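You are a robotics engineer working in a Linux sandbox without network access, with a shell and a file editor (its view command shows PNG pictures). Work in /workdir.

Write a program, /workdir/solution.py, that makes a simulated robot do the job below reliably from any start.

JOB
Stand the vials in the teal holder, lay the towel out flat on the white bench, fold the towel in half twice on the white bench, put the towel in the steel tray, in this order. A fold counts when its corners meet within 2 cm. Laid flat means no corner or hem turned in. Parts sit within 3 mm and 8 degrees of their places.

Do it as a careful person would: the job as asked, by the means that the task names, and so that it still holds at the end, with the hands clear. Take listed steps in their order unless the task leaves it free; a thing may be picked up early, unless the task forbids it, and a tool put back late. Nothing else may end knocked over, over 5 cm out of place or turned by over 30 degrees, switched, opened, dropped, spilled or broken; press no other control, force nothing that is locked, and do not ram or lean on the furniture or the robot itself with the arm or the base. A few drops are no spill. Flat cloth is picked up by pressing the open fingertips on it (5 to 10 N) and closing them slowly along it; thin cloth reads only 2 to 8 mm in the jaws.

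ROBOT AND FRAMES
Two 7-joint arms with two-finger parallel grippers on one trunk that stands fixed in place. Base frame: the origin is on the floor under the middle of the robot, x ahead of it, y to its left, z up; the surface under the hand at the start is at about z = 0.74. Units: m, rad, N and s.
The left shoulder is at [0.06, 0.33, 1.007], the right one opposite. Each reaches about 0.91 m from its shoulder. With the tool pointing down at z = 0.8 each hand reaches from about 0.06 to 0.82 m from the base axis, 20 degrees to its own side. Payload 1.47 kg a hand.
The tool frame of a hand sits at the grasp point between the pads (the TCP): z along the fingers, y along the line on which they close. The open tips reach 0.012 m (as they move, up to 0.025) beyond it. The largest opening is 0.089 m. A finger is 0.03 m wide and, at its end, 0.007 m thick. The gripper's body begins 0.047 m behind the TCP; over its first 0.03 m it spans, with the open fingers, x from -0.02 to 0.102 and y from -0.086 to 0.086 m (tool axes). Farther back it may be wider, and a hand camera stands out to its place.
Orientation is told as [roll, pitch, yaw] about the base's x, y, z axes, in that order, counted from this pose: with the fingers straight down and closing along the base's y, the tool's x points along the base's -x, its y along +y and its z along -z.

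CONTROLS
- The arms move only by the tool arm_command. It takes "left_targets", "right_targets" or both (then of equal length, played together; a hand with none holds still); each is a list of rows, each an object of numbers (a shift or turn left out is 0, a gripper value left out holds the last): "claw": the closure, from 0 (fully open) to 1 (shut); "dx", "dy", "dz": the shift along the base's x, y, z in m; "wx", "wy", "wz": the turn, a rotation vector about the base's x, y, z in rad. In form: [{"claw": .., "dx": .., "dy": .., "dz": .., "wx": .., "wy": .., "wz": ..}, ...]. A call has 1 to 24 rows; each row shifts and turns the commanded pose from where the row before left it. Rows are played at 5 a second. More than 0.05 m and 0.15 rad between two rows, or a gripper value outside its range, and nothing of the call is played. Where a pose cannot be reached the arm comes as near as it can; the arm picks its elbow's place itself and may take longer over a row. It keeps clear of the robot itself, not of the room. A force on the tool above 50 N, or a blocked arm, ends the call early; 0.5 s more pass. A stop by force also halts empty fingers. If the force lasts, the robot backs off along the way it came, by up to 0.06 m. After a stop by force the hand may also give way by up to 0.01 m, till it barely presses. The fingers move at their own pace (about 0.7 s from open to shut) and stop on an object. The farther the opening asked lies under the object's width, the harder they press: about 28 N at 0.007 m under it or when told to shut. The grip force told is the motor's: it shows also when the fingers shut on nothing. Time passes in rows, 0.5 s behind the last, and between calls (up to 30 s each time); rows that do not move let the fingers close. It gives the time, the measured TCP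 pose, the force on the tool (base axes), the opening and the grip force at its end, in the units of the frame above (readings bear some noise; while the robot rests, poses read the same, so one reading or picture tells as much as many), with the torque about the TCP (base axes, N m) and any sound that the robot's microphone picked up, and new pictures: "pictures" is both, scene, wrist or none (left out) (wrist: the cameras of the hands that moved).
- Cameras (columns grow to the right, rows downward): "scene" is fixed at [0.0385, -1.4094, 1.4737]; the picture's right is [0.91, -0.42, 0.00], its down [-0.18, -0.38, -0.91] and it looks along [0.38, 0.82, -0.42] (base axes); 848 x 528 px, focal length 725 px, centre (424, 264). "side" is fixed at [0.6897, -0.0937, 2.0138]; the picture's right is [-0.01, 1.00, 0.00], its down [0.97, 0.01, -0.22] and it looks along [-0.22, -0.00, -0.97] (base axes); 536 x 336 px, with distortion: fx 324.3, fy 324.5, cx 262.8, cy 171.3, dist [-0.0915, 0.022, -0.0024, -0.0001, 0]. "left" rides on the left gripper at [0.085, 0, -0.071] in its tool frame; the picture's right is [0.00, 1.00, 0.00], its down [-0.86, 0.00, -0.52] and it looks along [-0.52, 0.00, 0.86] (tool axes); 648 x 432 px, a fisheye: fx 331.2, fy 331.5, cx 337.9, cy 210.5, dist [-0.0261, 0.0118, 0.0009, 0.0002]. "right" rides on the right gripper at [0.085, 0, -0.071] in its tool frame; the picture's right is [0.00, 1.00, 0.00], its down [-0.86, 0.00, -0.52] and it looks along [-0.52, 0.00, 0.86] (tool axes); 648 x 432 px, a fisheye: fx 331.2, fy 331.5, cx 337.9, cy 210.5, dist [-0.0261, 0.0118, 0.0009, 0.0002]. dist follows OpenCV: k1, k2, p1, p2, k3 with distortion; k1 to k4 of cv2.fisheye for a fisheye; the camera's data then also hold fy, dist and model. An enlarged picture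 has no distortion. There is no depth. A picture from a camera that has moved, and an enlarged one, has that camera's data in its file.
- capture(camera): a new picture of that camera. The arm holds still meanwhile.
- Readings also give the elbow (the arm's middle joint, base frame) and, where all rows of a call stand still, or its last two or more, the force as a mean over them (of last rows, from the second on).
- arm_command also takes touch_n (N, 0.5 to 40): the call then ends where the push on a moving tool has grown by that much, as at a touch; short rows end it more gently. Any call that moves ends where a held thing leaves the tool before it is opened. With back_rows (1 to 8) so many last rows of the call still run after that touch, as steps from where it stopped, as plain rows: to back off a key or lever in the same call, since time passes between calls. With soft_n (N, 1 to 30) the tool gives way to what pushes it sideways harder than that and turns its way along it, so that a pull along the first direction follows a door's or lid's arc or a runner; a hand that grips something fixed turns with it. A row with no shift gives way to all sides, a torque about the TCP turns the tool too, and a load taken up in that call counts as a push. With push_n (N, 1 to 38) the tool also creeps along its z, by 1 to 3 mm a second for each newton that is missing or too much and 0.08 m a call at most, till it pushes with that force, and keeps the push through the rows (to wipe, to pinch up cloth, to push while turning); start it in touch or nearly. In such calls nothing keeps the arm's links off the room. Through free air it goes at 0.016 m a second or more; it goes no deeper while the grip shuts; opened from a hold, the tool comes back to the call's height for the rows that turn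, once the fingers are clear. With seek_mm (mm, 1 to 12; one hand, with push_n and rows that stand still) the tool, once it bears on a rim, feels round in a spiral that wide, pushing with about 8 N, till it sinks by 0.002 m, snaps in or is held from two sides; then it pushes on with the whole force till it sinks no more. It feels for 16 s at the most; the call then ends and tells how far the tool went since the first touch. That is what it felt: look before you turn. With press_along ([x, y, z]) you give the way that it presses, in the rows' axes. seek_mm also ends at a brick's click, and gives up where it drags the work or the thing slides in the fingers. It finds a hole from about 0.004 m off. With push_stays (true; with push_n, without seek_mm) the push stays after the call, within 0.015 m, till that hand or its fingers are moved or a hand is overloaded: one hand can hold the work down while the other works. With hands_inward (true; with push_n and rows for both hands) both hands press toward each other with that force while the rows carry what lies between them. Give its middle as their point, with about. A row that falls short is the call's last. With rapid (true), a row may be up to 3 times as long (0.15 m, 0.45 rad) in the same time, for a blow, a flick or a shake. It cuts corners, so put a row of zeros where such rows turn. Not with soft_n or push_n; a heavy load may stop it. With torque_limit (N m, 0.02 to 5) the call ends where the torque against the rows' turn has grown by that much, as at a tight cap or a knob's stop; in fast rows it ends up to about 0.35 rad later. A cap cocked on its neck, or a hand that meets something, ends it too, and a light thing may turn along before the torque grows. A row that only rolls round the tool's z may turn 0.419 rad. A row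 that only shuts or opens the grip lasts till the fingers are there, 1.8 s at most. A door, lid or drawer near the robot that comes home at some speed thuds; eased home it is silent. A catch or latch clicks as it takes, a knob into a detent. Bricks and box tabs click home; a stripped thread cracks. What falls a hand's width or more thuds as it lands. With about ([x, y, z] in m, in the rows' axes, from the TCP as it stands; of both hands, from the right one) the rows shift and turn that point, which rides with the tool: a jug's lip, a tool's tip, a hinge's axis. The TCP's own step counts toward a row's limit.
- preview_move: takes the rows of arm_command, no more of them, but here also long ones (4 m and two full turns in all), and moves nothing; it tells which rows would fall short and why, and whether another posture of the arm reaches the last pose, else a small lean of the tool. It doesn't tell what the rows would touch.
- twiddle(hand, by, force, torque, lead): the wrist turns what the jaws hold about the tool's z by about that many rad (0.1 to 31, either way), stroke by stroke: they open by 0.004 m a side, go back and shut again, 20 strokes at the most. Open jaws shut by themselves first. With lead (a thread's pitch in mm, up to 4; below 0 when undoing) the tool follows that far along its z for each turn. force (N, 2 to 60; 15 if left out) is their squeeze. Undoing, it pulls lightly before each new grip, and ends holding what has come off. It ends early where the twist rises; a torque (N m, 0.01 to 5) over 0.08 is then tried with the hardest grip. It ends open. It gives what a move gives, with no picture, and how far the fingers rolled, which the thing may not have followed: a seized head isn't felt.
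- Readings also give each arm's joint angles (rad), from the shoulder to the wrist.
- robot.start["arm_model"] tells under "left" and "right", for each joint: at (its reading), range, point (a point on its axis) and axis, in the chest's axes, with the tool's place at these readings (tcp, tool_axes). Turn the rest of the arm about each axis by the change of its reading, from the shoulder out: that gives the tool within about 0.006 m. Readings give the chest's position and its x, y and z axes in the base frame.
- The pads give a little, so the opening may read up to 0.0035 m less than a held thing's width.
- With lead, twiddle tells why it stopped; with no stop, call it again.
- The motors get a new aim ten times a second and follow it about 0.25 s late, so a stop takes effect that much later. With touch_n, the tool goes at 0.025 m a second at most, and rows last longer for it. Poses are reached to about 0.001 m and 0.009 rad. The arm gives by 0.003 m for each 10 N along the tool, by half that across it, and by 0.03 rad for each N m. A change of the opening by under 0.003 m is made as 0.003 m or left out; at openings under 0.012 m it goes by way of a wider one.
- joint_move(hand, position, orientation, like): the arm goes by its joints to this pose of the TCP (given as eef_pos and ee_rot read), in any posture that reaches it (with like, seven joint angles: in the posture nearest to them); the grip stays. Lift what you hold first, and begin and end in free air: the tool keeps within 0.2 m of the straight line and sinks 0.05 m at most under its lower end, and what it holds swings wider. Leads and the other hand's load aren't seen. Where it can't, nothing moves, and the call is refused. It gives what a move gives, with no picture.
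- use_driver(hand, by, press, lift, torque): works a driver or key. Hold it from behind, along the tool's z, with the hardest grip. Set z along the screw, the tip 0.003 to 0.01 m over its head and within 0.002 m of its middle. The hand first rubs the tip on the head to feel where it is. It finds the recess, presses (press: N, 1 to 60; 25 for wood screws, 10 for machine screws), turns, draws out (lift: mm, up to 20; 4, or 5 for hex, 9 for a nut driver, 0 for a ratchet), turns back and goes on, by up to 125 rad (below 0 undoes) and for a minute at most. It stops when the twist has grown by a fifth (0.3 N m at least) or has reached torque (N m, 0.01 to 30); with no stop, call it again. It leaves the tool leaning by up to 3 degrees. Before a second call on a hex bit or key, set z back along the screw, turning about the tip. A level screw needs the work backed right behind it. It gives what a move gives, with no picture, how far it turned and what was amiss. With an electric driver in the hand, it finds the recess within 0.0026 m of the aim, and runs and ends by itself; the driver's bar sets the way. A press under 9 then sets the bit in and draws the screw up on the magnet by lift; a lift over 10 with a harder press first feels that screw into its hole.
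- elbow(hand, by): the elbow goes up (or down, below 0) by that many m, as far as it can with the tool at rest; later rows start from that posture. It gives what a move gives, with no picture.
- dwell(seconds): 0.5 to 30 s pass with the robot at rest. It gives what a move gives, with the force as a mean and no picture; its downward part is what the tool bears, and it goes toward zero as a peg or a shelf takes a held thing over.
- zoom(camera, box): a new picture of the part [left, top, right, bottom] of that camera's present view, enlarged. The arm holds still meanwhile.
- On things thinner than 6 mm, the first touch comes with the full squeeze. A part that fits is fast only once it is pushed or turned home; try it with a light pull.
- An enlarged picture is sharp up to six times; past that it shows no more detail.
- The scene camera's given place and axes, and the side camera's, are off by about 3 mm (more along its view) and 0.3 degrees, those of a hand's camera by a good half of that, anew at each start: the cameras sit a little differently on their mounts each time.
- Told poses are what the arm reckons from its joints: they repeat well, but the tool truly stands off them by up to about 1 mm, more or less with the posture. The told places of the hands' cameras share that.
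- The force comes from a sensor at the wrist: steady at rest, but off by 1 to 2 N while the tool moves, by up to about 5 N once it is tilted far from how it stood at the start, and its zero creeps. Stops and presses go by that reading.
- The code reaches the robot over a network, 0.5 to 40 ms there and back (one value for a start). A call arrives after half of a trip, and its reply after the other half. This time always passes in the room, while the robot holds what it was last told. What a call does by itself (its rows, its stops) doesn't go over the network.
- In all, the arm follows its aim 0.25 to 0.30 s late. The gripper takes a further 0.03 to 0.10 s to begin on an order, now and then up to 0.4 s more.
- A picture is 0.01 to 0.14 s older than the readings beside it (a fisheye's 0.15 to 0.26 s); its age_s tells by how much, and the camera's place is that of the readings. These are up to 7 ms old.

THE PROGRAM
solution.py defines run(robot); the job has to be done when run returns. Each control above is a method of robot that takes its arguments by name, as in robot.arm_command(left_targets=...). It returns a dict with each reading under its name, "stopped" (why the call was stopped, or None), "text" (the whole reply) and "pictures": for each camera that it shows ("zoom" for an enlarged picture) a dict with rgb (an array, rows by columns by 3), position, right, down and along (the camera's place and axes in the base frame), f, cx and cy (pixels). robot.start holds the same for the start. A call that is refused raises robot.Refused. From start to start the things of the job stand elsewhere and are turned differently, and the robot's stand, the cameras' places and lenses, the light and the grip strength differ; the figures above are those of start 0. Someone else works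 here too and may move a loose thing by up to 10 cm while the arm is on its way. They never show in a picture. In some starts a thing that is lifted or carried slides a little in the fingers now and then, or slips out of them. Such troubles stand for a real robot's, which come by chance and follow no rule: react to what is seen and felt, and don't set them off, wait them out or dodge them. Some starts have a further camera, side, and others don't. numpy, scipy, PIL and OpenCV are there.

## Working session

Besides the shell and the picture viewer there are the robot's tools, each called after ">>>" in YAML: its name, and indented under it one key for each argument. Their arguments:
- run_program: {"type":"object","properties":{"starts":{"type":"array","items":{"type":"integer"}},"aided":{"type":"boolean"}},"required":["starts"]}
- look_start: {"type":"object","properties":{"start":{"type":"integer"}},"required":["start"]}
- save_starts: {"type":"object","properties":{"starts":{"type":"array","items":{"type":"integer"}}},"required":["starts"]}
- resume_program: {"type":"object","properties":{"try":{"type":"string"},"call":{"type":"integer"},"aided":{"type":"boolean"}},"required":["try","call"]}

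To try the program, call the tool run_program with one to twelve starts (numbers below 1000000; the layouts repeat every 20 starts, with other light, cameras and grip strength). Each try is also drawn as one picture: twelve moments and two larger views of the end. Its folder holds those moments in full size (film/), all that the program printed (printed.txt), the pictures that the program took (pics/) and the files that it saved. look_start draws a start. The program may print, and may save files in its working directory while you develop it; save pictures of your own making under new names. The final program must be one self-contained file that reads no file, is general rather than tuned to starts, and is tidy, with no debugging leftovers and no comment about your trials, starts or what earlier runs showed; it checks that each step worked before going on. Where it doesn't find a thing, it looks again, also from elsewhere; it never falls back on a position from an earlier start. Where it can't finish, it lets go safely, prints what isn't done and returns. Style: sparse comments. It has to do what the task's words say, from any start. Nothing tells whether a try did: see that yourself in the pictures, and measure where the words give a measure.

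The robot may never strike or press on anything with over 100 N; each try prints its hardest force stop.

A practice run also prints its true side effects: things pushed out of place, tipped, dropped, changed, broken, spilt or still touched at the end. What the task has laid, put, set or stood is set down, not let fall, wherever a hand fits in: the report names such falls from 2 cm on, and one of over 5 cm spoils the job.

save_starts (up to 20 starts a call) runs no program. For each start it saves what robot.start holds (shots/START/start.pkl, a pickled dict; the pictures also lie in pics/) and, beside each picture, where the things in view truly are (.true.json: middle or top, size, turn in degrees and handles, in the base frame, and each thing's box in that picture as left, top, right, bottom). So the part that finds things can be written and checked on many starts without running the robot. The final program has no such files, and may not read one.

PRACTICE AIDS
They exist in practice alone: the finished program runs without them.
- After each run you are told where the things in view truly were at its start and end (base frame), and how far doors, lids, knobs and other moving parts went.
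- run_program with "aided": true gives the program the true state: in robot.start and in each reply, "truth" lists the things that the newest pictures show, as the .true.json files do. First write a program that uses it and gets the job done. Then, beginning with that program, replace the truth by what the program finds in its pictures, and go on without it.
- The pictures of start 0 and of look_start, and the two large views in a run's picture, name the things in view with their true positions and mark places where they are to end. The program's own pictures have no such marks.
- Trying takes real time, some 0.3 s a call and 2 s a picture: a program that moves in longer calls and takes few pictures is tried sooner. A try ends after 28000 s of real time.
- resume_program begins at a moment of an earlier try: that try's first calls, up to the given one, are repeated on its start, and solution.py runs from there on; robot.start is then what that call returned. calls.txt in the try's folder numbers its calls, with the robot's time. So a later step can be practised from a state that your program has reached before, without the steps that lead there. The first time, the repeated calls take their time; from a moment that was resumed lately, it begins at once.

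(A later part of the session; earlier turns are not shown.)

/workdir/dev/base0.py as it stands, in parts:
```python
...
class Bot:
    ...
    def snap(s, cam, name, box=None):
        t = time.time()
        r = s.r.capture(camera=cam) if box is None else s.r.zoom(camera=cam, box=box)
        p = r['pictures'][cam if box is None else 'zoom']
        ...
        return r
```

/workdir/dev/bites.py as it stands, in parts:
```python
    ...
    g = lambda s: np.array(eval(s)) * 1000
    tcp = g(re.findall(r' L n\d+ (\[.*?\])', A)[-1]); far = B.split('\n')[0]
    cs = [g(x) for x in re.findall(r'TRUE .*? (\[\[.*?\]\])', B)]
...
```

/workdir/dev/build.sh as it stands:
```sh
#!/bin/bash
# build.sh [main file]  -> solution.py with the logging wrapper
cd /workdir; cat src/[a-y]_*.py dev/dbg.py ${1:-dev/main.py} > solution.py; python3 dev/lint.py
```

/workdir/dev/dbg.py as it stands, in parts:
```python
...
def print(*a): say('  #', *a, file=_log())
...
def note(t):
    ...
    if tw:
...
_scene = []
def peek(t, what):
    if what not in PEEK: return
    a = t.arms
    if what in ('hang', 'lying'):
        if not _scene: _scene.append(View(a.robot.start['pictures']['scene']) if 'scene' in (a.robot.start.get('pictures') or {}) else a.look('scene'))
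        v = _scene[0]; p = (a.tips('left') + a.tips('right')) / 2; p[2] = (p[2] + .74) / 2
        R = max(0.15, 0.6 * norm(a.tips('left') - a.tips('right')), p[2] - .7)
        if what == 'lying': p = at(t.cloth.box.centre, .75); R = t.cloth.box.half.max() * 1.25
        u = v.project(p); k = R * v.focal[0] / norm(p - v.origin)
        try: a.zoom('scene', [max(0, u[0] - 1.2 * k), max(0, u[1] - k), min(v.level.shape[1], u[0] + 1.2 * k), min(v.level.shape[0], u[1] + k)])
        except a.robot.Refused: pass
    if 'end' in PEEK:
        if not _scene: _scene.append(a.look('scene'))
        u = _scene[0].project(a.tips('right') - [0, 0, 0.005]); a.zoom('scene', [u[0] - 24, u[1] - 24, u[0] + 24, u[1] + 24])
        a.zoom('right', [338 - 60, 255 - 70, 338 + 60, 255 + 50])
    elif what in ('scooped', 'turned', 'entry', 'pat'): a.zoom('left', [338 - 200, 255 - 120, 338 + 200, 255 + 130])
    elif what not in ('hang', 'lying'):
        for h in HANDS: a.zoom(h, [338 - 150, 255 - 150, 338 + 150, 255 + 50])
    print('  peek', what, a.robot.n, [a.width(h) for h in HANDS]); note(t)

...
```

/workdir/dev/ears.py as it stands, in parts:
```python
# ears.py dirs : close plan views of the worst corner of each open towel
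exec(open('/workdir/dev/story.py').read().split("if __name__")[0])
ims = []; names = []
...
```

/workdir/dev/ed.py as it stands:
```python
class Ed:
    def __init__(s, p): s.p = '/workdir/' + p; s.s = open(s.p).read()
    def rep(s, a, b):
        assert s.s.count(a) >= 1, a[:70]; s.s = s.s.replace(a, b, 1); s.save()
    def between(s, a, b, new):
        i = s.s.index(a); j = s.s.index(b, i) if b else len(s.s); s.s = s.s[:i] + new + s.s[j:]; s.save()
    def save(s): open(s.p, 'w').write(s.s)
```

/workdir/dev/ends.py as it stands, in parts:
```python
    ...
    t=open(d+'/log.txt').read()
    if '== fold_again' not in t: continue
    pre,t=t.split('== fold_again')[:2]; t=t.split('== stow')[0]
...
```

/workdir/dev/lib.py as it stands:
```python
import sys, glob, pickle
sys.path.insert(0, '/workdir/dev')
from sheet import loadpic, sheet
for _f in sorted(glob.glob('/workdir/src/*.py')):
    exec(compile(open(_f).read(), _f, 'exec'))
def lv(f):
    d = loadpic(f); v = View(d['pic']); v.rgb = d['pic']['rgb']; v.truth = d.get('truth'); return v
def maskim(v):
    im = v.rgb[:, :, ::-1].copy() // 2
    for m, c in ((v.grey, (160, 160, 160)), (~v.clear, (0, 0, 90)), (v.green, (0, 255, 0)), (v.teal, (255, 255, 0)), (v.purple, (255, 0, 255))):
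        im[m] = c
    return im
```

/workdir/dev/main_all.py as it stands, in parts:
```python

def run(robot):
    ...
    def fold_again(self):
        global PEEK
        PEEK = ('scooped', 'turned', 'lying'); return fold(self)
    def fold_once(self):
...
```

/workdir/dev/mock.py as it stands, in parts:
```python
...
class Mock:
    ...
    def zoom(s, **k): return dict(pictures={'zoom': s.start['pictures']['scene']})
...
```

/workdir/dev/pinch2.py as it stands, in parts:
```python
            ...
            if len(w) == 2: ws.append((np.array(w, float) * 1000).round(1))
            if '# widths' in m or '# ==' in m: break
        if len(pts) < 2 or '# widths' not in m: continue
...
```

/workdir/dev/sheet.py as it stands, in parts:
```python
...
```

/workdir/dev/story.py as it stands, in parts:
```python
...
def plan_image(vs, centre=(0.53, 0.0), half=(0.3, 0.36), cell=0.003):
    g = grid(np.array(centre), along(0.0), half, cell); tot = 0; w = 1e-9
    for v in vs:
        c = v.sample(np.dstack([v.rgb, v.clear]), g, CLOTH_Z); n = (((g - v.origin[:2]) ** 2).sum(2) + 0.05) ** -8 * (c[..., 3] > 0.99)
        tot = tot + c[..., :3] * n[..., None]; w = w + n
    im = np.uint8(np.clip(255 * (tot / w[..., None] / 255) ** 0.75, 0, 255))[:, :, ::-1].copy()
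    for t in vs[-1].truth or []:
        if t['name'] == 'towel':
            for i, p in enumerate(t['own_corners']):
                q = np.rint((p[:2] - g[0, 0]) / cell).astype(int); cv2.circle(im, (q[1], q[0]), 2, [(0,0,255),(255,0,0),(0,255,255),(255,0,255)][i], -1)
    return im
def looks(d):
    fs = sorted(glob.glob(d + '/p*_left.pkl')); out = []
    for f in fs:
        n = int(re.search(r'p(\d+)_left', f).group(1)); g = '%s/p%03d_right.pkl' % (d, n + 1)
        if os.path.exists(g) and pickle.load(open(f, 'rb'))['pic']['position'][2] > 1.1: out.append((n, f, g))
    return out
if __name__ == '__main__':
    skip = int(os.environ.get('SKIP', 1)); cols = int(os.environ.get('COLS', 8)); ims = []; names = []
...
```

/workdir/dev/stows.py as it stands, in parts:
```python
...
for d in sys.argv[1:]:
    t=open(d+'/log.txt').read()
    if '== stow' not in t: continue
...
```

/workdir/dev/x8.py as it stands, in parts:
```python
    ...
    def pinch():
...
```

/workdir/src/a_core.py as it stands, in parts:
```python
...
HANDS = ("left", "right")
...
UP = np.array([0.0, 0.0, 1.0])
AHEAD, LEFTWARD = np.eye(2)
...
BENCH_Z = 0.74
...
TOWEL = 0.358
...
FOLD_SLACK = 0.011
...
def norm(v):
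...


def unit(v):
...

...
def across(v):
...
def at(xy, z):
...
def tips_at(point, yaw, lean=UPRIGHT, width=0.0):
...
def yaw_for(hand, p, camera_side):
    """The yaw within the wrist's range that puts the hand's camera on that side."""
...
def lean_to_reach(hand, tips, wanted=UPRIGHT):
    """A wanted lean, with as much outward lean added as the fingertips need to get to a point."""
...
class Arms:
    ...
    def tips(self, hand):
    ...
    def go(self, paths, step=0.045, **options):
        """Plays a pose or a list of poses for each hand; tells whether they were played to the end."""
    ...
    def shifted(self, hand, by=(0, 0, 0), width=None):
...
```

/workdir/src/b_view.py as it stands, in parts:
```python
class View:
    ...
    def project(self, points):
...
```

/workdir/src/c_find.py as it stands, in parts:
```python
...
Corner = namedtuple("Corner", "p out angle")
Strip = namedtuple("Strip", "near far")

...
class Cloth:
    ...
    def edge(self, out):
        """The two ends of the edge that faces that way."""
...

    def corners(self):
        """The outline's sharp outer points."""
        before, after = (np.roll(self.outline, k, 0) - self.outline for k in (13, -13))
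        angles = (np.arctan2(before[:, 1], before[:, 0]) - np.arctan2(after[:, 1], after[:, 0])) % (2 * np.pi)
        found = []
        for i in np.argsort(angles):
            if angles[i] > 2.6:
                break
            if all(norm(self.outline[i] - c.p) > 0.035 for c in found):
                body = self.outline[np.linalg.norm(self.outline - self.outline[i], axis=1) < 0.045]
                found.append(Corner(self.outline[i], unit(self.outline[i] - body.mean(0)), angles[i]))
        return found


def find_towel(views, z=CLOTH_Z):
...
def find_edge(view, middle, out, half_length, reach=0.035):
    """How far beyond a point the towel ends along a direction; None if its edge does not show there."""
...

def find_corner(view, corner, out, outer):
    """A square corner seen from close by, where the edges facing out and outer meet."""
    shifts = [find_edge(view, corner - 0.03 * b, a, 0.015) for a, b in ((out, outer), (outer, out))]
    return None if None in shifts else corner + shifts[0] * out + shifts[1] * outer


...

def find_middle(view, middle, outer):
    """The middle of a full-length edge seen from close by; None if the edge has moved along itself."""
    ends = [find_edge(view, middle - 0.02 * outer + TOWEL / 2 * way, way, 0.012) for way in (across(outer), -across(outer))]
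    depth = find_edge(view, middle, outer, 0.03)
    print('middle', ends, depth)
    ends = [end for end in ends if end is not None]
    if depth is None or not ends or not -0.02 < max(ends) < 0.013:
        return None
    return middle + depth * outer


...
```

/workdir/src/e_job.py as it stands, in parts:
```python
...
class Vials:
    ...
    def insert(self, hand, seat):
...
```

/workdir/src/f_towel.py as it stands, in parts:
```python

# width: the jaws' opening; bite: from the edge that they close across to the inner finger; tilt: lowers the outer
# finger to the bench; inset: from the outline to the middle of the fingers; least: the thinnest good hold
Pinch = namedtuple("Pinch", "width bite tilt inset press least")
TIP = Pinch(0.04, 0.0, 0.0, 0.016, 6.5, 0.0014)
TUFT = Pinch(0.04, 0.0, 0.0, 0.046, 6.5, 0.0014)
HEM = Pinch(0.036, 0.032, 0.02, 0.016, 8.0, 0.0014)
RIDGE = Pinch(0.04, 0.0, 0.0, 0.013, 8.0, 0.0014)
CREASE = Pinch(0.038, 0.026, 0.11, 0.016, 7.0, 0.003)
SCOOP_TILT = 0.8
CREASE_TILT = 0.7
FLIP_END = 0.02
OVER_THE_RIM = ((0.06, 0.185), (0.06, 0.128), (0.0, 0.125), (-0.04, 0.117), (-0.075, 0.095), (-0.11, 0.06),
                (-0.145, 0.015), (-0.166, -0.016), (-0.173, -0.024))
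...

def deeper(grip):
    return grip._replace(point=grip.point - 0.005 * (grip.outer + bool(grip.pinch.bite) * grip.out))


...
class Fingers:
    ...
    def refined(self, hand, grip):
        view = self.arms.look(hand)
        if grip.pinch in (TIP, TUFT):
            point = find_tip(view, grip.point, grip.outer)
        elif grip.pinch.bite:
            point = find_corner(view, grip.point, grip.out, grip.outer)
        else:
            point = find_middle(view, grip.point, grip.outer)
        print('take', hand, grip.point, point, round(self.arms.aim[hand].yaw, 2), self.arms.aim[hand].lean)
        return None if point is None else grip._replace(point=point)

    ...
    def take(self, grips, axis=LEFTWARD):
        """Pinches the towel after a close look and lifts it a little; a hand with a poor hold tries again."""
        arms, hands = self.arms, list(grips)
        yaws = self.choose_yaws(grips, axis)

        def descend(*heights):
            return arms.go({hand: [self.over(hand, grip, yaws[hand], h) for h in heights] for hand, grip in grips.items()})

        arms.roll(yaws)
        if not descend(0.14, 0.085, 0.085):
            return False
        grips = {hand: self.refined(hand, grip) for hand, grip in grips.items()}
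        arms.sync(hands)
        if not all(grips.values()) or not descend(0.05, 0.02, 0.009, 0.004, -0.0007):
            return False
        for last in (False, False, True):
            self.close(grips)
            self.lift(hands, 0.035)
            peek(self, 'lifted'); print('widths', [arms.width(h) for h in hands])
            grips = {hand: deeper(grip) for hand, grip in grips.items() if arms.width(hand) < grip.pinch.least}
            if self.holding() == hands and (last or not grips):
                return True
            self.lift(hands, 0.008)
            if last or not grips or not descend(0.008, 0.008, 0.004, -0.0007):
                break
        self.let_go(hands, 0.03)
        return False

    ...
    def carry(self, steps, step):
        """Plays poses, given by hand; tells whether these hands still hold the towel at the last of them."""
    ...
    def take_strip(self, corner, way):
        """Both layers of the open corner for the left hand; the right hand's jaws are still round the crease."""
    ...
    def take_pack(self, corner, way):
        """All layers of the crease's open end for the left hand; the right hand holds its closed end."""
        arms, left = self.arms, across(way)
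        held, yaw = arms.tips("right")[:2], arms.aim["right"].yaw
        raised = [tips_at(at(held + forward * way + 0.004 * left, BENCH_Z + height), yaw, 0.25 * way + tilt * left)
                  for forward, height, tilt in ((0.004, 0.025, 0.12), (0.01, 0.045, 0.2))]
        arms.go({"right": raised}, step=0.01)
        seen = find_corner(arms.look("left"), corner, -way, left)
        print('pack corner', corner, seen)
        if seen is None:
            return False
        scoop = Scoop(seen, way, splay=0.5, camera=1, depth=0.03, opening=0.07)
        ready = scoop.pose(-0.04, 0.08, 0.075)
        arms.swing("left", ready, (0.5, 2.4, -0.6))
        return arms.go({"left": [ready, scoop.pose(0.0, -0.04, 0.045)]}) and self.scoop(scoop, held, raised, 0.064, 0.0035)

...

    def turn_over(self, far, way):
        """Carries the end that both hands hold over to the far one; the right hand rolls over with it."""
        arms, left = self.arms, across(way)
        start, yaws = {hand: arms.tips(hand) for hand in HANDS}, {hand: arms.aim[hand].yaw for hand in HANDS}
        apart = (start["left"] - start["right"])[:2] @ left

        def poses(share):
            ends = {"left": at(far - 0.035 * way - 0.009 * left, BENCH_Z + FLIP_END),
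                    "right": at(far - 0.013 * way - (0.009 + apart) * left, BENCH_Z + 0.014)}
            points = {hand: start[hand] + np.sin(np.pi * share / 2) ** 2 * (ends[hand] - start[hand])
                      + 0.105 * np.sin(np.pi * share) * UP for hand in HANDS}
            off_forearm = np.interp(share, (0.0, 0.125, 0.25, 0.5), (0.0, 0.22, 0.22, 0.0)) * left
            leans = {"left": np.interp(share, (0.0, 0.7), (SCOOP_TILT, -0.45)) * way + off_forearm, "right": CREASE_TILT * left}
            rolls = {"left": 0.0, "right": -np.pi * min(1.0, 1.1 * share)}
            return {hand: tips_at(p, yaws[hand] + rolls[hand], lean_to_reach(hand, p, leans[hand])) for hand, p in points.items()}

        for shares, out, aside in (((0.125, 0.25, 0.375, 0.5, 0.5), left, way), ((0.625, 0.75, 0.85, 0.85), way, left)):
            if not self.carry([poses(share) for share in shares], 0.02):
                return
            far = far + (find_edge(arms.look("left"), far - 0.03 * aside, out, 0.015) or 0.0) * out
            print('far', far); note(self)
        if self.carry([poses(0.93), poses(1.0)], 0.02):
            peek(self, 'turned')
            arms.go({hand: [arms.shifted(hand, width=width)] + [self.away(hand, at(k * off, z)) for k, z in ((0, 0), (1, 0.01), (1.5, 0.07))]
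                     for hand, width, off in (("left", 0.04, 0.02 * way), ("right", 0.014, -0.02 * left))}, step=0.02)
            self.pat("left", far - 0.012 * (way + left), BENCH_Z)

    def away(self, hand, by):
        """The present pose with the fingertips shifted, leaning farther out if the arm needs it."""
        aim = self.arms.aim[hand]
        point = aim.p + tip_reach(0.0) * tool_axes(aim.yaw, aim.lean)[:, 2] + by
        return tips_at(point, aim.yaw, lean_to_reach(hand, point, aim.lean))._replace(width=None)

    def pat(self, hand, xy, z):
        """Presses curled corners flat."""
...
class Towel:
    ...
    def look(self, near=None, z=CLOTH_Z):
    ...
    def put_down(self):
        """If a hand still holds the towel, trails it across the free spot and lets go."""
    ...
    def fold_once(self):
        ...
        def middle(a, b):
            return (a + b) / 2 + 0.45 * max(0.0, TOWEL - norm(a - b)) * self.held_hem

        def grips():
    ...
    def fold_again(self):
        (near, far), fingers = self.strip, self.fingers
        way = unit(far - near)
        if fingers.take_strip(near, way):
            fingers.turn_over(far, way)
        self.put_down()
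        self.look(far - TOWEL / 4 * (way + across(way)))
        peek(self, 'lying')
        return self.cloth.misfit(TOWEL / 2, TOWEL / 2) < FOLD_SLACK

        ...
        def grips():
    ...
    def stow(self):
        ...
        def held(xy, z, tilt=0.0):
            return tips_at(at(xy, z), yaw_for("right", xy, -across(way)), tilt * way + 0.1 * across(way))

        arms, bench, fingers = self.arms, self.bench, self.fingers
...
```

View /workdir/view/s.png

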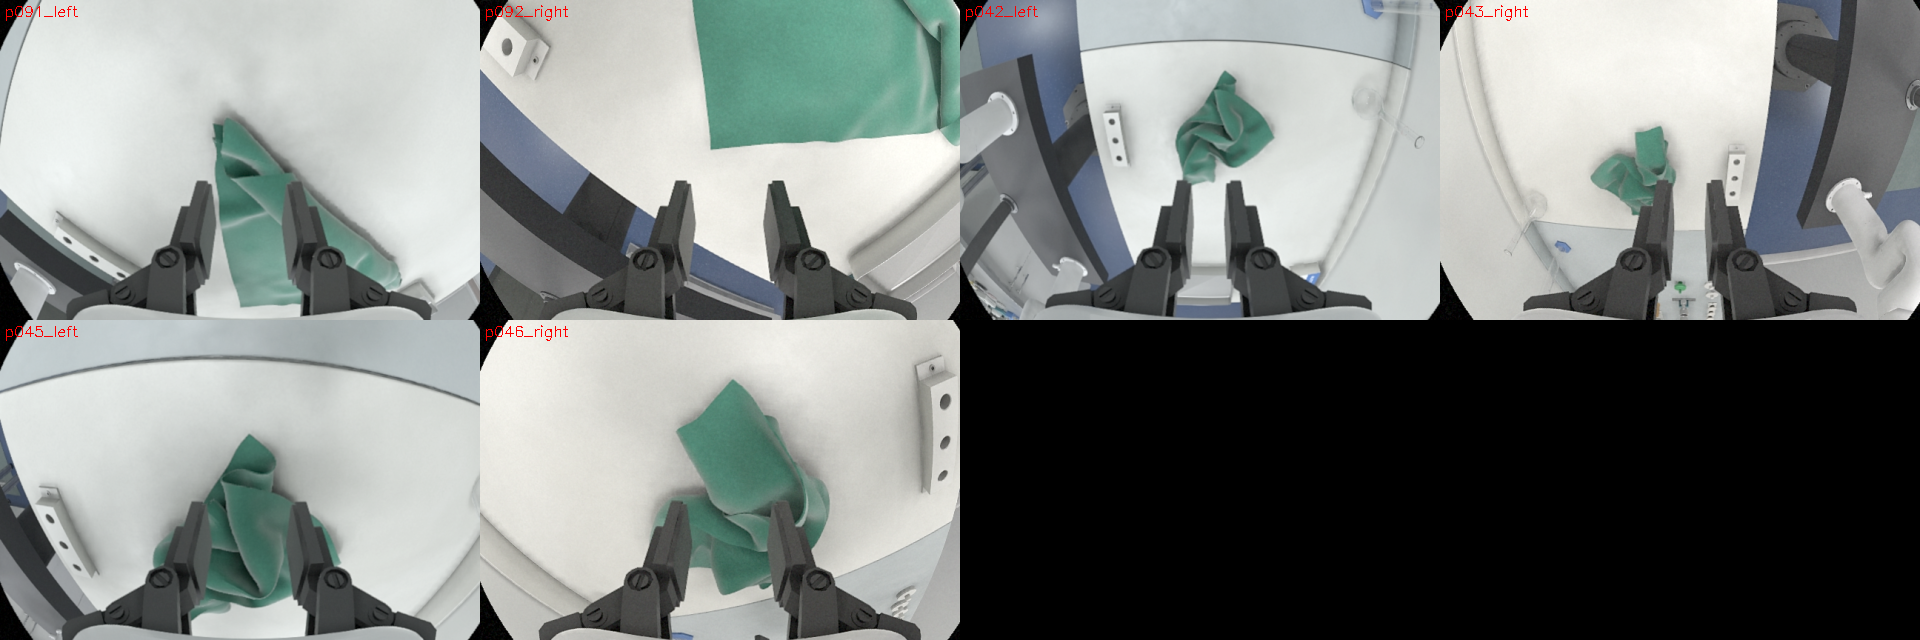

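```bash
cd /workdir && cat > dev/snap.py <<'E'
# snap.py dirs : per hand: pinch distance from clean (far) corner, side length, resulting layer offset across / along
import sys,re,numpy as np
for d in sys.argv[1:]:
    t=open(d+'/log.txt').read()
    if '== fold_once' not in t: continue
    pre,t=t.split('== fold_once')[:2]; t=t.split('== fold_again')[0]
    if '# strip [' not in t: continue
    c0=np.array(eval(re.findall(r"capture.*?(\[\[.*?\]\])",t)[0]))*1000; c1=np.array(eval(re.findall(r'TRUE.*?(\[\[.*?\]\])',t[t.index('# strip ['):])[0]))*1000
    rows=[l for l in t.split('# widths')[0].split('\n') if ' L n' in l and ' R n' in l]
    out=[d[5:8]+':'+d[-3:], pre.count('NOTE hem')]
    for h,s in (('L',1),('R',-1)):
        P=[np.array(eval(re.search(h+r' n\d+ (\[.*?\])',l)[1]))*1000 for l in rows]
        idx=sorted(np.argsort(-s*c0[:,1])[:2],key=lambda i:-c0[i,0]); a,b=c0[idx]; u=(b-a)[:2]; L=np.linalg.norm(u); u/=L
        o=c1[idx[0]]-c1[idx[1]]
        out.append('%s aim %.1f len %.0f z%d,%d -> %+3d (%+d) w%s |'%(h,(P[1]-a)[:2]@u,L,a[2]-740,b[2]-740,o[1],o[0],re.search(h+r' n\d+ .*? w0.00(\d+)',rows[-1])[1]))
    print(*out)
E
python3 dev/snap.py runs/056* runs/067* runs/069*
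```

```text
056:360 1 L aim 176.6 len 336 z1,1 ->  -1 (-3) w27 | R aim 174.6 len 341 z5,1 ->  -2 (-2) w27 |
056:361 2 L aim 173.0 len 346 z1,1 ->  -2 (-17) w24 | R aim 166.8 len 351 z6,5 -> -30 (-10) w24 |
056:362 1 L aim 183.0 len 345 z1,1 ->  +1 (-2) w28 | R aim 167.2 len 339 z17,1 ->  -1 (-1) w23 |
056:364 2 L aim 170.7 len 349 z1,4 ->  +0 (-5) w27 | R aim 171.0 len 352 z13,5 ->  -1 (+0) w25 |
056:365 1 L aim 177.8 len 348 z1,1 ->  -2 (-3) w28 | R aim 174.2 len 348 z6,1 ->  -2 (+0) w23 |
056:366 2 L aim 166.0 len 349 z1,1 -> -29 (+14) w27 | R aim 170.6 len 347 z4,1 ->  +1 (+15) w27 |
056:367 1 L aim 179.8 len 345 z1,2 ->  +3 (+0) w29 | R aim 157.9 len 328 z18,3 -> -17 (+4) w24 |
056:379 1 L aim 182.3 len 351 z1,4 -> -10 (-5) w20 | R aim 167.6 len 345 z14,1 -> -28 (-15) w29 |
056:383 1 L aim 179.5 len 351 z1,1 ->  -2 (-2) w29 | R aim 167.3 len 336 z12,7 ->  -3 (-2) w26 |
056:388 2 L aim 171.7 len 347 z1,10 ->  +2 (-4) w28 | R aim 167.7 len 351 z10,1 ->  -1 (-1) w24 |
067:400 1 L aim 178.7 len 353 z1,5 ->  -2 (-7) w29 | R aim 173.6 len 345 z2,3 ->  -3 (-3) w29 |
067:402 1 L aim 181.6 len 354 z1,4 ->  -1 (-9) w28 | R aim 170.6 len 345 z2,2 ->  -1 (-8) w28 |
067:404 1 L aim 179.9 len 348 z1,1 ->  -1 (+1) w27 | R aim 171.4 len 347 z2,2 ->  -4 (-1) w24 |
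067:407 2 L aim 175.9 len 342 z1,1 ->  -2 (+5) w27 | R aim 169.7 len 344 z13,1 ->  -3 (+4) w27 |
067:411 2 L aim 172.8 len 348 z1,3 ->  -6 (-1) w28 | R aim 169.9 len 354 z6,1 ->  -2 (-3) w24 |
067:415 1 L aim 177.3 len 338 z1,1 ->  -3 (+1) w29 | R aim 172.3 len 338 z1,1 -> -14 (+20) w25 |
067:419 1 L aim 180.2 len 342 z1,1 ->  -2 (-7) w27 | R aim 173.1 len 343 z1,8 ->  -3 (-4) w27 |
067:423 2 L aim 168.2 len 343 z4,1 ->  -4 (-6) w27 | R aim 167.3 len 336 z5,1 ->  -2 (-13) w27 |
067:428 2 L aim 172.9 len 345 z1,1 ->  +0 (+3) w27 | R aim 163.2 len 339 z2,6 ->  +0 (-3) w27 |
069:444 1 L aim 179.5 len 339 z1,1 ->  -3 (-5) w29 | R aim 173.4 len 335 z1,1 ->  -2 (-1) w24 |
069:449 1 L aim 182.8 len 346 z1,1 ->  -1 (-7) w28 | R aim 174.2 len 353 z1,8 ->  -2 (-4) w28 |
069:450 1 L aim 184.2 len 342 z1,1 ->  +1 (-6) w27 | R aim 175.3 len 339 z1,14 ->  +1 (-8) w24 |
069:451 1 L aim 174.1 len 337 z1,1 ->  -2 (-2) w28 | R aim 170.6 len 341 z1,3 ->  -4 (+2) w28 |
069:452 1 L aim 184.9 len 354 z1,1 -> +17 (-4) w27 | R aim 172.8 len 343 z2,1 ->  -1 (-7) w27 |
069:453 1 L aim 181.5 len 345 z1,1 ->  -1 (-6) w25 | R aim 171.2 len 338 z2,1 ->  -5 (-1) w29 |
069:454 1 L aim 175.6 len 344 z1,1 ->  +2 (+1) w29 | R aim 178.6 len 347 z1,1 ->  -4 (-2) w29 |
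069:456 1 L aim 183.6 len 344 z1,1 ->  -1 (-7) w27 | R aim 173.5 len 335 z1,1 ->  -4 (-3) w27 |
069:457 1 L aim 181.1 len 347 z1,1 ->  -2 (-2) w24 | R aim 172.2 len 346 z1,3 ->  -1 (-2) w24 |
069:458 1 L aim 180.8 len 350 z1,2 ->  +0 (-4) w29 | R aim 170.2 len 345 z1,1 ->  +0 (-7) w29 |
069:459 1 L aim 180.5 len 344 z1,6 ->  +2 (-4) w23 | R aim 171.1 len 336 z1,1 ->  -4 (-3) w29 |
```

```bash
cd /workdir && python3 - <<'E'
import sys,re,glob,numpy as np
R={'L':[],'R':[]}
for d in sorted(glob.glob('runs/067*')+glob.glob('runs/069*')):
    t=open(d+'/log.txt').read()
    if '== fold_once' not in t: continue
    pre,t=t.split('== fold_once')[:2]; t=t.split('== fold_again')[0]
    c0=np.array(eval(re.findall(r"capture.*?(\[\[.*?\]\])",t)[0]))*1000
    M=re.findall(r'# middle (\[.*?\])',t); K=re.findall(r'# take \w+ \[(.*?)\]',t)
    rows=[l for l in t.split('# widths')[0].split('\n') if ' L n' in l and ' R n' in l]
    out=[d[-3:]]
    for k,(h,s) in enumerate((('L',1),('R',-1))):
        P=[np.array(eval(re.search(h+r' n\d+ (\[.*?\])',l)[1]))*1000 for l in rows]
        idx=sorted(np.argsort(-s*c0[:,1])[:2],key=lambda i:-c0[i,0]); a,b=c0[idx]; u=(b-a)[:2]; L=np.linalg.norm(u); u/=L
        e=eval(M[k]); e=[np.nan if x is None else 1000*x for x in e]; far,near=e[::-1] if h=='L' else e
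        p=np.array(K[k].split(),float)*1000; true=(p-a[:2])@u
        out.append('%s plan %.1f seen-far %.1f (err %+.1f) seen-near %.1f (err %+.1f) pressed %+.1f closed %+.1f|'%(h,true,179+far,179+far-true,179+near,179+near-(L-true),(P[1][:2]-p)@u,(P[-2][:2]-p)@u))
        R[h].append([true,179+far-true])
    print(*out)
for h in R: print(h,np.nanmean(R[h],0),np.nanstd(R[h],0))
E
```

```text
400 L plan 180.3 seen-far 177.5 (err -2.8) seen-near 177.0 (err +4.6) pressed -1.6 closed -3.3| R plan 174.1 seen-far 175.5 (err +1.4) seen-near 171.5 (err +0.2) pressed -0.6 closed -1.4|
402 L plan 183.2 seen-far 181.0 (err -2.2) seen-near 176.5 (err +5.7) pressed -1.6 closed -3.1| R plan 170.5 seen-far 172.0 (err +1.5) seen-near 174.0 (err -0.8) pressed +0.1 closed -0.9|
404 L plan 180.4 seen-far 177.5 (err -2.9) seen-near 170.5 (err +2.6) pressed -0.4 closed -2.4| R plan 172.3 seen-far 176.0 (err +3.7) seen-near 175.5 (err +1.3) pressed -0.9 closed -2.1|
407 L plan 176.3 seen-far 173.5 (err -2.8) seen-near 174.0 (err +8.2) pressed -0.4 closed -2.6| R plan 171.4 seen-far 172.0 (err +0.6) seen-near 168.5 (err -4.2) pressed -1.7 closed -2.5|
411 L plan 173.8 seen-far 172.5 (err -1.3) seen-near 181.5 (err +7.1) pressed -1.0 closed -2.3| R plan 170.8 seen-far 174.5 (err +3.7) seen-near 179.5 (err -3.9) pressed -0.9 closed -1.4|
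415 L plan 177.9 seen-far 175.5 (err -2.4) seen-near 170.5 (err +10.4) pressed -0.6 closed -1.5| R plan 174.2 seen-far 177.5 (err +3.3) seen-near 167.5 (err +3.5) pressed -1.8 closed -2.5|
419 L plan 181.4 seen-far 179.5 (err -1.9) seen-near 171.5 (err +10.9) pressed -1.2 closed -3.1| R plan 173.5 seen-far 176.0 (err +2.5) seen-near 167.5 (err -2.0) pressed -0.5 closed -1.7|
423 L plan 168.7 seen-far 164.0 (err -4.7) seen-near 174.5 (err +0.2) pressed -0.6 closed -2.4| R plan 168.3 seen-far 174.0 (err +5.7) seen-near 178.5 (err +10.7) pressed -1.0 closed -2.5|
428 L plan 174.4 seen-far 169.5 (err -4.9) seen-near 165.0 (err -5.7) pressed -1.5 closed -2.9| R plan 163.5 seen-far 168.5 (err +5.0) seen-near 178.5 (err +3.0) pressed -0.4 closed -1.2|
444 L plan 180.1 seen-far 177.5 (err -2.6) seen-near 170.5 (err +11.6) pressed -0.7 closed -1.9| R plan 174.6 seen-far 176.5 (err +1.9) seen-near 171.0 (err +10.6) pressed -1.2 closed -2.3|
449 L plan 184.3 seen-far 181.0 (err -3.3) seen-near 162.5 (err +0.8) pressed -1.6 closed -3.7| R plan 174.4 seen-far 168.5 (err -5.9) seen-near 183.8 (err +5.1) pressed -0.1 closed -1.4|
450 L plan 185.7 seen-far 177.5 (err -8.2) seen-near 160.5 (err +4.2) pressed -1.5 closed -3.2| R plan 174.2 seen-far 174.5 (err +0.3) seen-near 169.5 (err +4.4) pressed +1.1 closed -0.8|
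451 L plan 174.7 seen-far 176.5 (err +1.8) seen-near 169.5 (err +7.2) pressed -0.6 closed -1.9| R plan 171.4 seen-far 173.5 (err +2.1) seen-near 170.0 (err +0.4) pressed -0.8 closed -2.1|
452 L plan 185.7 seen-far 181.0 (err -4.7) seen-near 169.5 (err +1.2) pressed -0.8 closed -3.5| R plan 173.4 seen-far 179.5 (err +6.1) seen-near 173.5 (err +3.9) pressed -0.6 closed -1.8|
453 L plan 183.1 seen-far 178.5 (err -4.6) seen-near 166.5 (err +4.6) pressed -1.6 closed -2.9| R plan 171.7 seen-far 178.0 (err +6.3) seen-near 171.0 (err +4.6) pressed -0.5 closed -1.9|
454 L plan 176.0 seen-far 176.0 (err -0.0) seen-near 164.5 (err -3.4) pressed -0.4 closed -2.1| R plan 180.0 seen-far 186.5 (err +6.5) seen-near 164.5 (err -2.8) pressed -1.3 closed -2.6|
456 L plan 184.1 seen-far 180.5 (err -3.6) seen-near 169.0 (err +9.0) pressed -0.5 closed -3.0| R plan 174.5 seen-far 179.5 (err +5.0) seen-near 165.5 (err +4.9) pressed -1.0 closed -1.8|
457 L plan 182.6 seen-far 176.5 (err -6.1) seen-near 163.0 (err -1.4) pressed -1.5 closed -3.5| R plan 172.2 seen-far 177.5 (err +5.3) seen-near 173.0 (err -0.8) pressed +0.0 closed -1.0|
458 L plan 182.1 seen-far 179.5 (err -2.6) seen-near 170.0 (err +2.1) pressed -1.3 closed -3.1| R plan 170.5 seen-far 178.5 (err +8.0) seen-near 174.5 (err -0.2) pressed -0.4 closed -1.2|
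459 L plan 181.7 seen-far 182.5 (err +0.8) seen-near 169.0 (err +6.7) pressed -1.2 closed -3.7| R plan 171.8 seen-far 178.0 (err +6.2) seen-near 173.0 (err +8.8) pressed -0.7 closed -1.2|
L [179.83330027  -2.95830027] [4.44181458 2.24878777]
R [172.36094225   3.46405775] [3.08409525 3.03812184]
```

```bash
cd /workdir && cat > /tmp/q.py <<'E'
exec(open('/workdir/dev/story.py').read().split("if __name__")[0])
R={'L':[],'R':[]}
for d in sorted(glob.glob('runs/056*')+glob.glob('runs/067*')+glob.glob('runs/069*')):
    t=open(d+'/log.txt').read()
    if '== fold_once' not in t: continue
    pre=t.split('== fold_once')[0]; n=int(re.findall(r'\n(\d+) capture',pre)[-1])
    vs=[lv('%s/p%03d_left.pkl'%(d,n-1)),lv('%s/p%03d_right.pkl'%(d,n))]; c=find_towel(vs)
    c0=np.array([x for x in vs[1].truth if x['name']=='towel'][0]['own_corners']); out=[d[-3:]]
    for h,s in (('L',1),('R',-1)):
        idx=sorted(np.argsort(-s*c0[:,1])[:2],key=lambda i:-c0[i,0]); A,B=c0[idx][:,:2]
        a,b=sorted(c.edge(s*LEFTWARD),key=lambda p:-p[0]); u=unit(a-b)
        tip=(c.outline[np.linalg.norm(c.outline-a,axis=1)<.025]@u).max()
        R[h].append([1000*(a-A)@u,1000*(tip-A@u)]); out.append('%s fit %+.1f tip %+.1f'%(h,*R[h][-1]))
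    print(*out)
for h in R: print(h,np.mean(R[h],0),np.std(R[h],0))
E
python3 /tmp/q.py
```

```text
360 L fit +0.8 tip +1.3 R fit +3.0 tip +3.2
361 L fit -5.9 tip -4.8 R fit +3.4 tip +2.2
362 L fit -5.4 tip -3.8 R fit +11.0 tip +6.4
364 L fit -3.5 tip -2.0 R fit +0.7 tip +3.5
365 L fit -0.7 tip +0.3 R fit +4.0 tip +4.3
366 L fit -2.4 tip -1.6 R fit -4.1 tip -1.8
367 L fit -1.0 tip -1.8 R fit +19.1 tip +10.4
371 L fit -2.5 tip -3.4 R fit -3.4 tip -1.9
379 L fit -4.7 tip -0.8 R fit +11.3 tip +8.2
383 L fit -1.7 tip -0.8 R fit +10.4 tip +4.2
388 L fit -0.1 tip +0.1 R fit +1.7 tip +8.2
400 L fit -1.5 tip -0.7 R fit +4.4 tip +3.6
402 L fit -4.5 tip -2.8 R fit +8.0 tip +5.4
404 L fit -2.1 tip -1.5 R fit +6.6 tip +3.4
407 L fit -2.9 tip -2.8 R fit +0.5 tip +2.2
411 L fit -1.5 tip -1.1 R fit +2.7 tip +4.7
415 L fit +0.3 tip -0.7 R fit +4.1 tip +2.2
419 L fit -3.3 tip -3.1 R fit +4.5 tip +2.9
423 L fit -5.2 tip -4.8 R fit +7.5 tip +1.3
428 L fit -2.8 tip -2.8 R fit +10.5 tip +5.2
444 L fit -2.1 tip +0.5 R fit +3.6 tip +2.2
449 L fit -5.8 tip -1.9 R fit +4.1 tip +2.5
450 L fit -7.8 tip -4.5 R fit +3.9 tip +2.1
451 L fit +3.4 tip +2.6 R fit +6.7 tip +4.1
452 L fit -7.1 tip -3.5 R fit +5.3 tip +4.1
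453 L fit -4.9 tip -2.4 R fit +6.5 tip +4.1
454 L fit +2.0 tip +1.0 R fit -1.1 tip +0.1
456 L fit -5.8 tip -3.4 R fit +3.6 tip +0.9
457 L fit -4.2 tip -2.8 R fit +6.3 tip +4.3
458 L fit -3.7 tip -0.7 R fit +8.1 tip +4.0
459 L fit -3.5 tip -0.6 R fit +6.3 tip +4.4
L [-2.9030783  -1.72179322] [2.56166693 1.80417569]
R [5.13122263 3.57349686] [4.51103229 2.56010301]
```

```bash
cd /workdir && python3 - <<'E'
import sys; sys.path.insert(0,'dev')
from ed import Ed
e=Ed('src/f_towel.py')
e.between('# width: the jaws','SCOOP_TILT','''# width: the jaws' opening; bite: from the edge that they close across to the inner finger; tilt: lowers the outer
# finger to the bench; inset: from the outline to the middle of the fingers; retry: what the next try adds to that
Pinch = namedtuple("Pinch", "width bite tilt inset retry press")
TIP = Pinch(0.04, 0.0, 0.0, 0.016, 0.005, 6.5)
TUFT = Pinch(0.04, 0.0, 0.0, 0.044, -0.01, 6.5)
HEM = Pinch(0.036, 0.032, 0.02, 0.016, 0.005, 8.0)
RIDGE = Pinch(0.04, 0.0, 0.0, 0.013, 0.005, 8.0)
CREASE = Pinch(0.038, 0.026, 0.11, 0.016, 0.005, 7.0)
FIRM_HOLD = 0.0014
''')
e.rep('''def deeper(grip):
    return grip._replace(point=grip.point - 0.005 * (grip.outer''','''def next_try(grip):
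    return grip._replace(point=grip.point - grip.pinch.retry * (grip.outer''')
e.rep("{hand: deeper(grip) for hand, grip in grips.items() if arms.width(hand) < grip.pinch.least}","{hand: next_try(grip) for hand, grip in grips.items() if arms.width(hand) < FIRM_HOLD}")
e.rep('''        elif grip.pinch.bite:
            point = find_corner(view, grip.point, grip.out, grip.outer)
''','''        elif grip.pinch == HEM:
            point = find_corner(view, grip.point, grip.out, grip.outer, 0.012)
        elif grip.pinch == CREASE:
            point = find_corner(view, grip.point, grip.out, grip.outer)
''')
e.rep('''            return (a + b) / 2 + 0.45 * max(0.0, TOWEL - norm(a - b)) * self.held_hem
''','''            a, b = self.cloth.tip(a, unit(a - b)), self.cloth.tip(b, unit(b - a))
            return (a + b) / 2 + max(0.0, TOWEL - 0.004 - norm(a - b)) / 2 * self.held_hem
''')
e.between('    def turn_over','    def away','''    def turn_over(self, strip):
        """Carries the end that both hands hold over to the far one; the right hand rolls over with it."""
        arms, far, way = self.arms, strip.far, unit(strip.far - strip.near)
        start, yaws = {hand: arms.tips(hand) for hand in HANDS}, {hand: arms.aim[hand].yaw for hand in HANDS}
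        left = across(way)
        apart = (start["left"] - start["right"])[:2] @ left

        def poses(share, slack):
            corner = far - slack * way - (0.009 + strip.spare) * left
            ends = {"left": at(corner - 0.035 * way, BENCH_Z + 0.02), "right": at(corner - 0.013 * way - apart * left, BENCH_Z + 0.014)}
            points = {hand: start[hand] + np.sin(np.pi * share / 2) ** 2 * (ends[hand] - start[hand])
                      + 0.1 * np.sin(np.pi * share) * UP for hand in HANDS}
            off_forearm = np.interp(share, (0.0, 0.125, 0.25, 0.5), (0.0, 0.22, 0.22, 0.0)) * left
            leans = {"left": np.interp(share, (0.0, 0.7), (SCOOP_TILT, -0.45)) * way + off_forearm, "right": CREASE_TILT * left}
            rolls = {"left": 0.0, "right": -np.pi * min(1.0, 1.1 * share)}
            return {hand: tips_at(p, yaws[hand] + rolls[hand], lean_to_reach(hand, p, leans[hand])) for hand, p in points.items()}

        # the lower half slides a little, so its corner is sighted twice on the way
        for shares, out, aside in (((0.125, 0.25, 0.375, 0.5, 0.5), left, way), ((0.625, 0.75, 0.85, 0.85), way, left)):
            if not self.carry([poses(share, 0.014) for share in shares], 0.02):
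                return
            far = far + (find_edge(arms.look("left"), far - 0.03 * aside, out, 0.015) or 0.0) * out
            print('far', far); note(self)
        if self.carry([poses(0.93, 0.003), poses(1.0, 0.0)], 0.02):
            peek(self, 'turned')
            arms.go({hand: [arms.shifted(hand, width=width)] + [self.away(hand, at(k * off, z)) for k, z in ((0, 0), (1, 0.01), (1.5, 0.07))]
                     for hand, width, off in (("left", 0.04, 0.02 * way), ("right", 0.014, -0.02 * left))}, step=0.02)
            self.pat("left", far - 0.012 * (way + left), BENCH_Z)

''')
e.rep("FLIP_END = 0.02\n","")
e.rep('''        (near, far), fingers = self.strip, self.fingers
        way = unit(far - near)
        if fingers.take_strip(near, way):
            fingers.turn_over(far, way)
        self.put_down()
        self.look(far - TOWEL''','''        strip = self.strip
        way = unit(strip.far - strip.near)
        if self.fingers.take_strip(strip.near, way):
            self.fingers.turn_over(strip)
        self.put_down()
        self.look(strip.far - TOWEL''')
e.rep("camera=1, depth=0.03,","camera=1, depth=0.036,")
e.rep('''            return tips_at(at(xy, z), yaw_for("right", xy, -across(way)), tilt * way + 0.1 * across(way))
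''','''            lean = lean_to_reach("right", at(xy, z), tilt * way + 0.1 * across(way))
            return tips_at(at(xy, z), yaw_for("right", xy, -across(way)), lean)
''')
e.rep('''        arms.go({"right": raised}, step=0.01)
''','''        arms.go({"right": raised}, step=0.01)
        peek(self, 'raised')
''')
e=Ed('src/c_find.py')
e.rep('Strip = namedtuple("Strip", "near far")','Strip = namedtuple("Strip", "near far spare")')
e.rep('''    def corners(self):
        """The outline's sharp''','''    def tip(self, corner, out):
        """A corner of the quad, moved along a direction to where the cloth really ends."""
        offsets = self.outline - corner
        return corner + np.max(offsets[np.linalg.norm(offsets, axis=1) < 0.025] @ out, initial=-0.01) * out

    def corners(self):
        """The outline's sharp''')
e.between('def find_corner','def find_middle','''def find_corner(view, corner, out, outer, close=0.03):
    """A corner seen from close by, where the edges facing out and outer meet; the second is measured that close to it."""
    for way, back, span in ((out, outer, 0.03), (outer, out, close)):
        shift = find_edge(view, corner - span * back, way, span / 2)
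        if shift is None:
            return None
        corner = corner + shift * way
    return corner


def find_strip(view, middle, way):
    """The towel folded once, with its crease on the right; the crease's near end may be hidden."""
    left = across(way)
    near, far, crease = corners = [find_corner(view, middle + TOWEL / 2 * u + TOWEL / 4 * v, u, v)
                                   for u, v in ((-way, left), (way, left), (way, -left))]
    print('strip', corners)
    if any(corner is None for corner in corners):
        return None
    spare = norm(far - crease) - TOWEL / 2
    return Strip(near, far, max(spare, 0.0)) if max(abs(norm(far - near) - TOWEL), abs(spare)) < FOLD_SLACK else None


''')
e=Ed('dev/dbg.py')
e.rep("    if 'end' in PEEK:","""    if what == 'raised':
        u = _scene[0].project(a.tips('right') + [.03, .04, -0.02]); a.zoom('scene', [u[0] - 54, u[1] - 40, u[0] + 54, u[1] + 40])
    elif 'end' in PEEK:""")
e=Ed('dev/main_all.py')
e.rep("('scooped', 'turned', 'lying')","('scooped', 'raised', 'lying')")
E
dev/build.sh dev/main_all.py && python3 dev/mock.py | tail -5; grep -n "Strip\|find_strip" dev/mock.py
```

```text
UNKNOWN attr LOOKOUTSTraceback (most recent call last):
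  File "/workdir/dev/mock.py", line 53, in <module>
    for n, d, v in ((0, None, 0), (11, None, 1), (4, None, 2), (19, 10, 1), (1, 60, 1)): towel(n, d, v)
                                                                                         ~~~~~^^^^^^^^^
  File "/workdir/dev/mock.py", line 50, in towel
    try: t.run(); say(n, drop, 'done', m.n)
         ~~~~~^^
  File "/workdir/solution.py", line 1114, in run
    if not step():
           ~~~~^^
  File "/workdir/solution.py", line 1357, in stow
    if not self.pick_up_pack():
           ~~~~~~~~~~~~~~~~~^^
  File "/workdir/solution.py", line 1341, in pick_up_pack
    if fingers.take_pack(corner, way) and fingers.hand_over():
                                          ~~~~~~~~~~~~~~~~~^^
  File "/workdir/solution.py", line 1036, in hand_over
    if "right" in self.holding() and arms.width("right") > CREASE.least:
                                                           ^^^^^^^^^^^^
AttributeError: 'Pinch' object has no attribute 'least'
```

```bash
cd /workdir && sed -i 's/arms.width("right") > CREASE.least/arms.width("right") > 0.003/' src/f_towel.py && dev/build.sh dev/main_all.py && python3 dev/mock.py | tail -5; cut -c1-260 runs/045_start348/log.txt | tail -32; ls runs/045_start348/*.pkl | tail -8; python3 dev/sheet.py 3 640 $(ls runs/045_start348/*.pkl | tail -6)
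```

```text
UNKNOWN attr LOOKOUTS
0 None done 108
11 None done 108
4 None done 108
19 10 done 135
1 60 done 191
50 joint_move 3s t=84.5 L n0 [0.3799,0.6205,1.1402] r[0.0,0.15,1.03] F[0.2,0.2,-0.1] w0.0156 g0 j7 -2.88 R n0 [0.2981,-0.219,1.14] r[0.0,0.15,0.0] F[-0.2,0.0,0.0] w0.0160 g0 j7 -2.52 {'hand': 'left','position': [0.38,0.62,1.1400000000000001],'orientation': [0.
51 arm_command 4s t=88.0 R n15 [0.2657,-0.1771,0.8782] r[-0.0,0.0,-1.58] F[-0.1,-0.1,-0.1] w0.0360 g0 j7 -1.00 
52 capture 2s {'camera': 'right'} [[0.473,0.168,0.741],[0.423,0.067,0.75],[0.546,0.221,0.741],[0.496,0.336,0.741]] open 0.24 top 0.813
  # cap None [0. 0.]
53 arm_command 4s t=91.2 L n13 [0.2994,0.2186,1.1398] r[0.0,0.15,0.0] F[-0.1,0.3,-0.3] w0.0156 g0 j7 -2.58 R n13 [0.2989,-0.2199,1.1402] r[0.0,0.15,0.0] F[-0.2,0.2,-0.1] w0.0160 g0 j7 -2.52 
54 capture 2s {'camera': 'left'} [[0.473,0.168,0.741],[0.423,0.067,0.75],[0.546,0.221,0.741],[0.496,0.336,0.741]] open 0.24 top 0.813
55 capture 1s {'camera': 'right'} [[0.473,0.168,0.741],[0.423,0.067,0.75],[0.546,0.221,0.741],[0.496,0.336,0.741]] open 0.24 top 0.813
  # stock [array([ 0.2685, -0.1759]), array([ 0.2638, -0.1266])] [array([ 0.2831, -0.372 ])] 2
56 arm_command 3s t=94.1 L n11 [0.3804,0.6185,1.1401] r[-0.0,0.15,1.04] F[0.3,0.2,0.1] w0.0156 g0 j7 -2.87 
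57 joint_move 3s t=96.4 L n0 [0.3799,0.6203,1.1398] r[-0.0,0.15,1.04] F[0.2,1.0,-0.4] w0.0156 g0 j7 -2.88 R n0 [0.2988,-0.2198,1.14] r[0.0,0.15,-0.0] F[-0.2,0.4,0.1] w0.0160 g0 j7 -2.52 {'hand': 'left','position': [0.38,0.62,1.1400000000000001],'orientation': 
58 arm_command 4s t=100.0 R n15 [0.266,-0.1764,0.8792] r[0.0,0.0,-1.58] F[-0.1,0.3,0.0] w0.0360 g0 j7 -1.00 
59 capture 2s {'camera': 'right'} [[0.473,0.168,0.741],[0.423,0.067,0.75],[0.546,0.221,0.741],[0.496,0.336,0.741]] open 0.24 top 0.813
  # cap None [0. 0.]
60 arm_command 4s t=103.1 L n13 [0.2989,0.2186,1.1395] r[0.0,0.14,-0.0] F[-0.2,0.6,0.2] w0.0156 g0 j7 -2.57 R n13 [0.2976,-0.2209,1.1403] r[0.0,0.15,0.0] F[-0.1,0.3,0.0] w0.0160 g0 j7 -2.52 
61 capture 2s {'camera': 'left'} [[0.473,0.168,0.741],[0.423,0.067,0.75],[0.546,0.221,0.741],[0.496,0.336,0.741]] open 0.24 top 0.813
62 capture 2s {'camera': 'right'} [[0.473,0.168,0.741],[0.423,0.067,0.75],[0.546,0.221,0.741],[0.496,0.336,0.741]] open 0.24 top 0.813
  # stock [array([ 0.2682, -0.176 ]), array([ 0.2635, -0.1278])] [array([ 0.2843, -0.3714])] 2
63 arm_command 4s t=106.2 L n11 [0.3795,0.6194,1.1398] r[0.0,0.14,1.04] F[-0.3,1.0,0.3] w0.0156 g0 j7 -2.84 
64 joint_move 3s t=108.4 L n0 [0.38,0.6201,1.1398] r[0.0,0.15,1.04] F[0.3,0.1,0.2] w0.0156 g0 j7 -2.86 R n0 [0.2975,-0.2208,1.14] r[-0.0,0.15,-0.0] F[-0.1,0.2,-0.3] w0.0160 g0 j7 -2.52 {'hand': 'left','position': [0.38,0.62,1.1400000000000001],'orientation': [
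65 arm_command 4s t=111.9 R n15 [0.2657,-0.1772,0.8784] r[0.0,0.0,-1.58] F[-0.2,0.3,-0.4] w0.0360 g0 j7 -1.01 
66 capture 2s {'camera': 'right'} [[0.473,0.168,0.741],[0.423,0.067,0.75],[0.546,0.221,0.741],[0.496,0.336,0.741]] open 0.24 top 0.813
  # cap None [0. 0.]
67 arm_command 4s t=115.1 L n13 [0.2998,0.22,1.1402] r[-0.0,0.15,0.0] F[0.1,1.1,-0.5] w0.0156 g0 j7 -2.69 R n13 [0.2974,-0.2214,1.1405] r[0.0,0.15,-0.0] F[-0.2,0.2,-0.2] w0.0160 g0 j7 -2.52 
68 capture 2s {'camera': 'left'} [[0.473,0.168,0.741],[0.423,0.067,0.75],[0.546,0.221,0.741],[0.496,0.336,0.741]] open 0.24 top 0.813
69 capture 2s {'camera': 'right'} [[0.473,0.168,0.741],[0.423,0.067,0.75],[0.546,0.221,0.741],[0.496,0.336,0.741]] open 0.24 top 0.813
  # stock [array([ 0.268 , -0.1763]), array([ 0.2648, -0.1255])] [array([ 0.2831, -0.372 ])] 2
70 arm_command 3s t=118.0 L n11 [0.3797,0.6206,1.1396] r[-0.0,0.15,1.03] F[0.2,0.7,-0.5] w0.0156 g0 j7 -2.87 
71 arm_command 5s t=121.5 R n15 [0.2654,-0.1779,0.8788] r[0.0,0.0,-1.58] F[0.2,0.2,-0.1] w0.0360 g0 j7 -1.01 
72 capture 2s {'camera': 'right'} [[0.473,0.168,0.741],[0.423,0.067,0.75],[0.546,0.221,0.741],[0.496,0.336,0.741]] open 0.24 top 0.813
  # cap None [0. 0.]
  # FAILED the vials would not all go into the holder
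  # real 197.41824650764465
runs/045_start348/p055_right.pkl
runs/045_start348/p059_right.pkl
runs/045_start348/p061_left.pkl
runs/045_start348/p062_right.pkl
runs/045_start348/p066_right.pkl
runs/045_start348/p068_left.pkl
runs/045_start348/p069_right.pkl
runs/045_start348/p072_right.pkl
```

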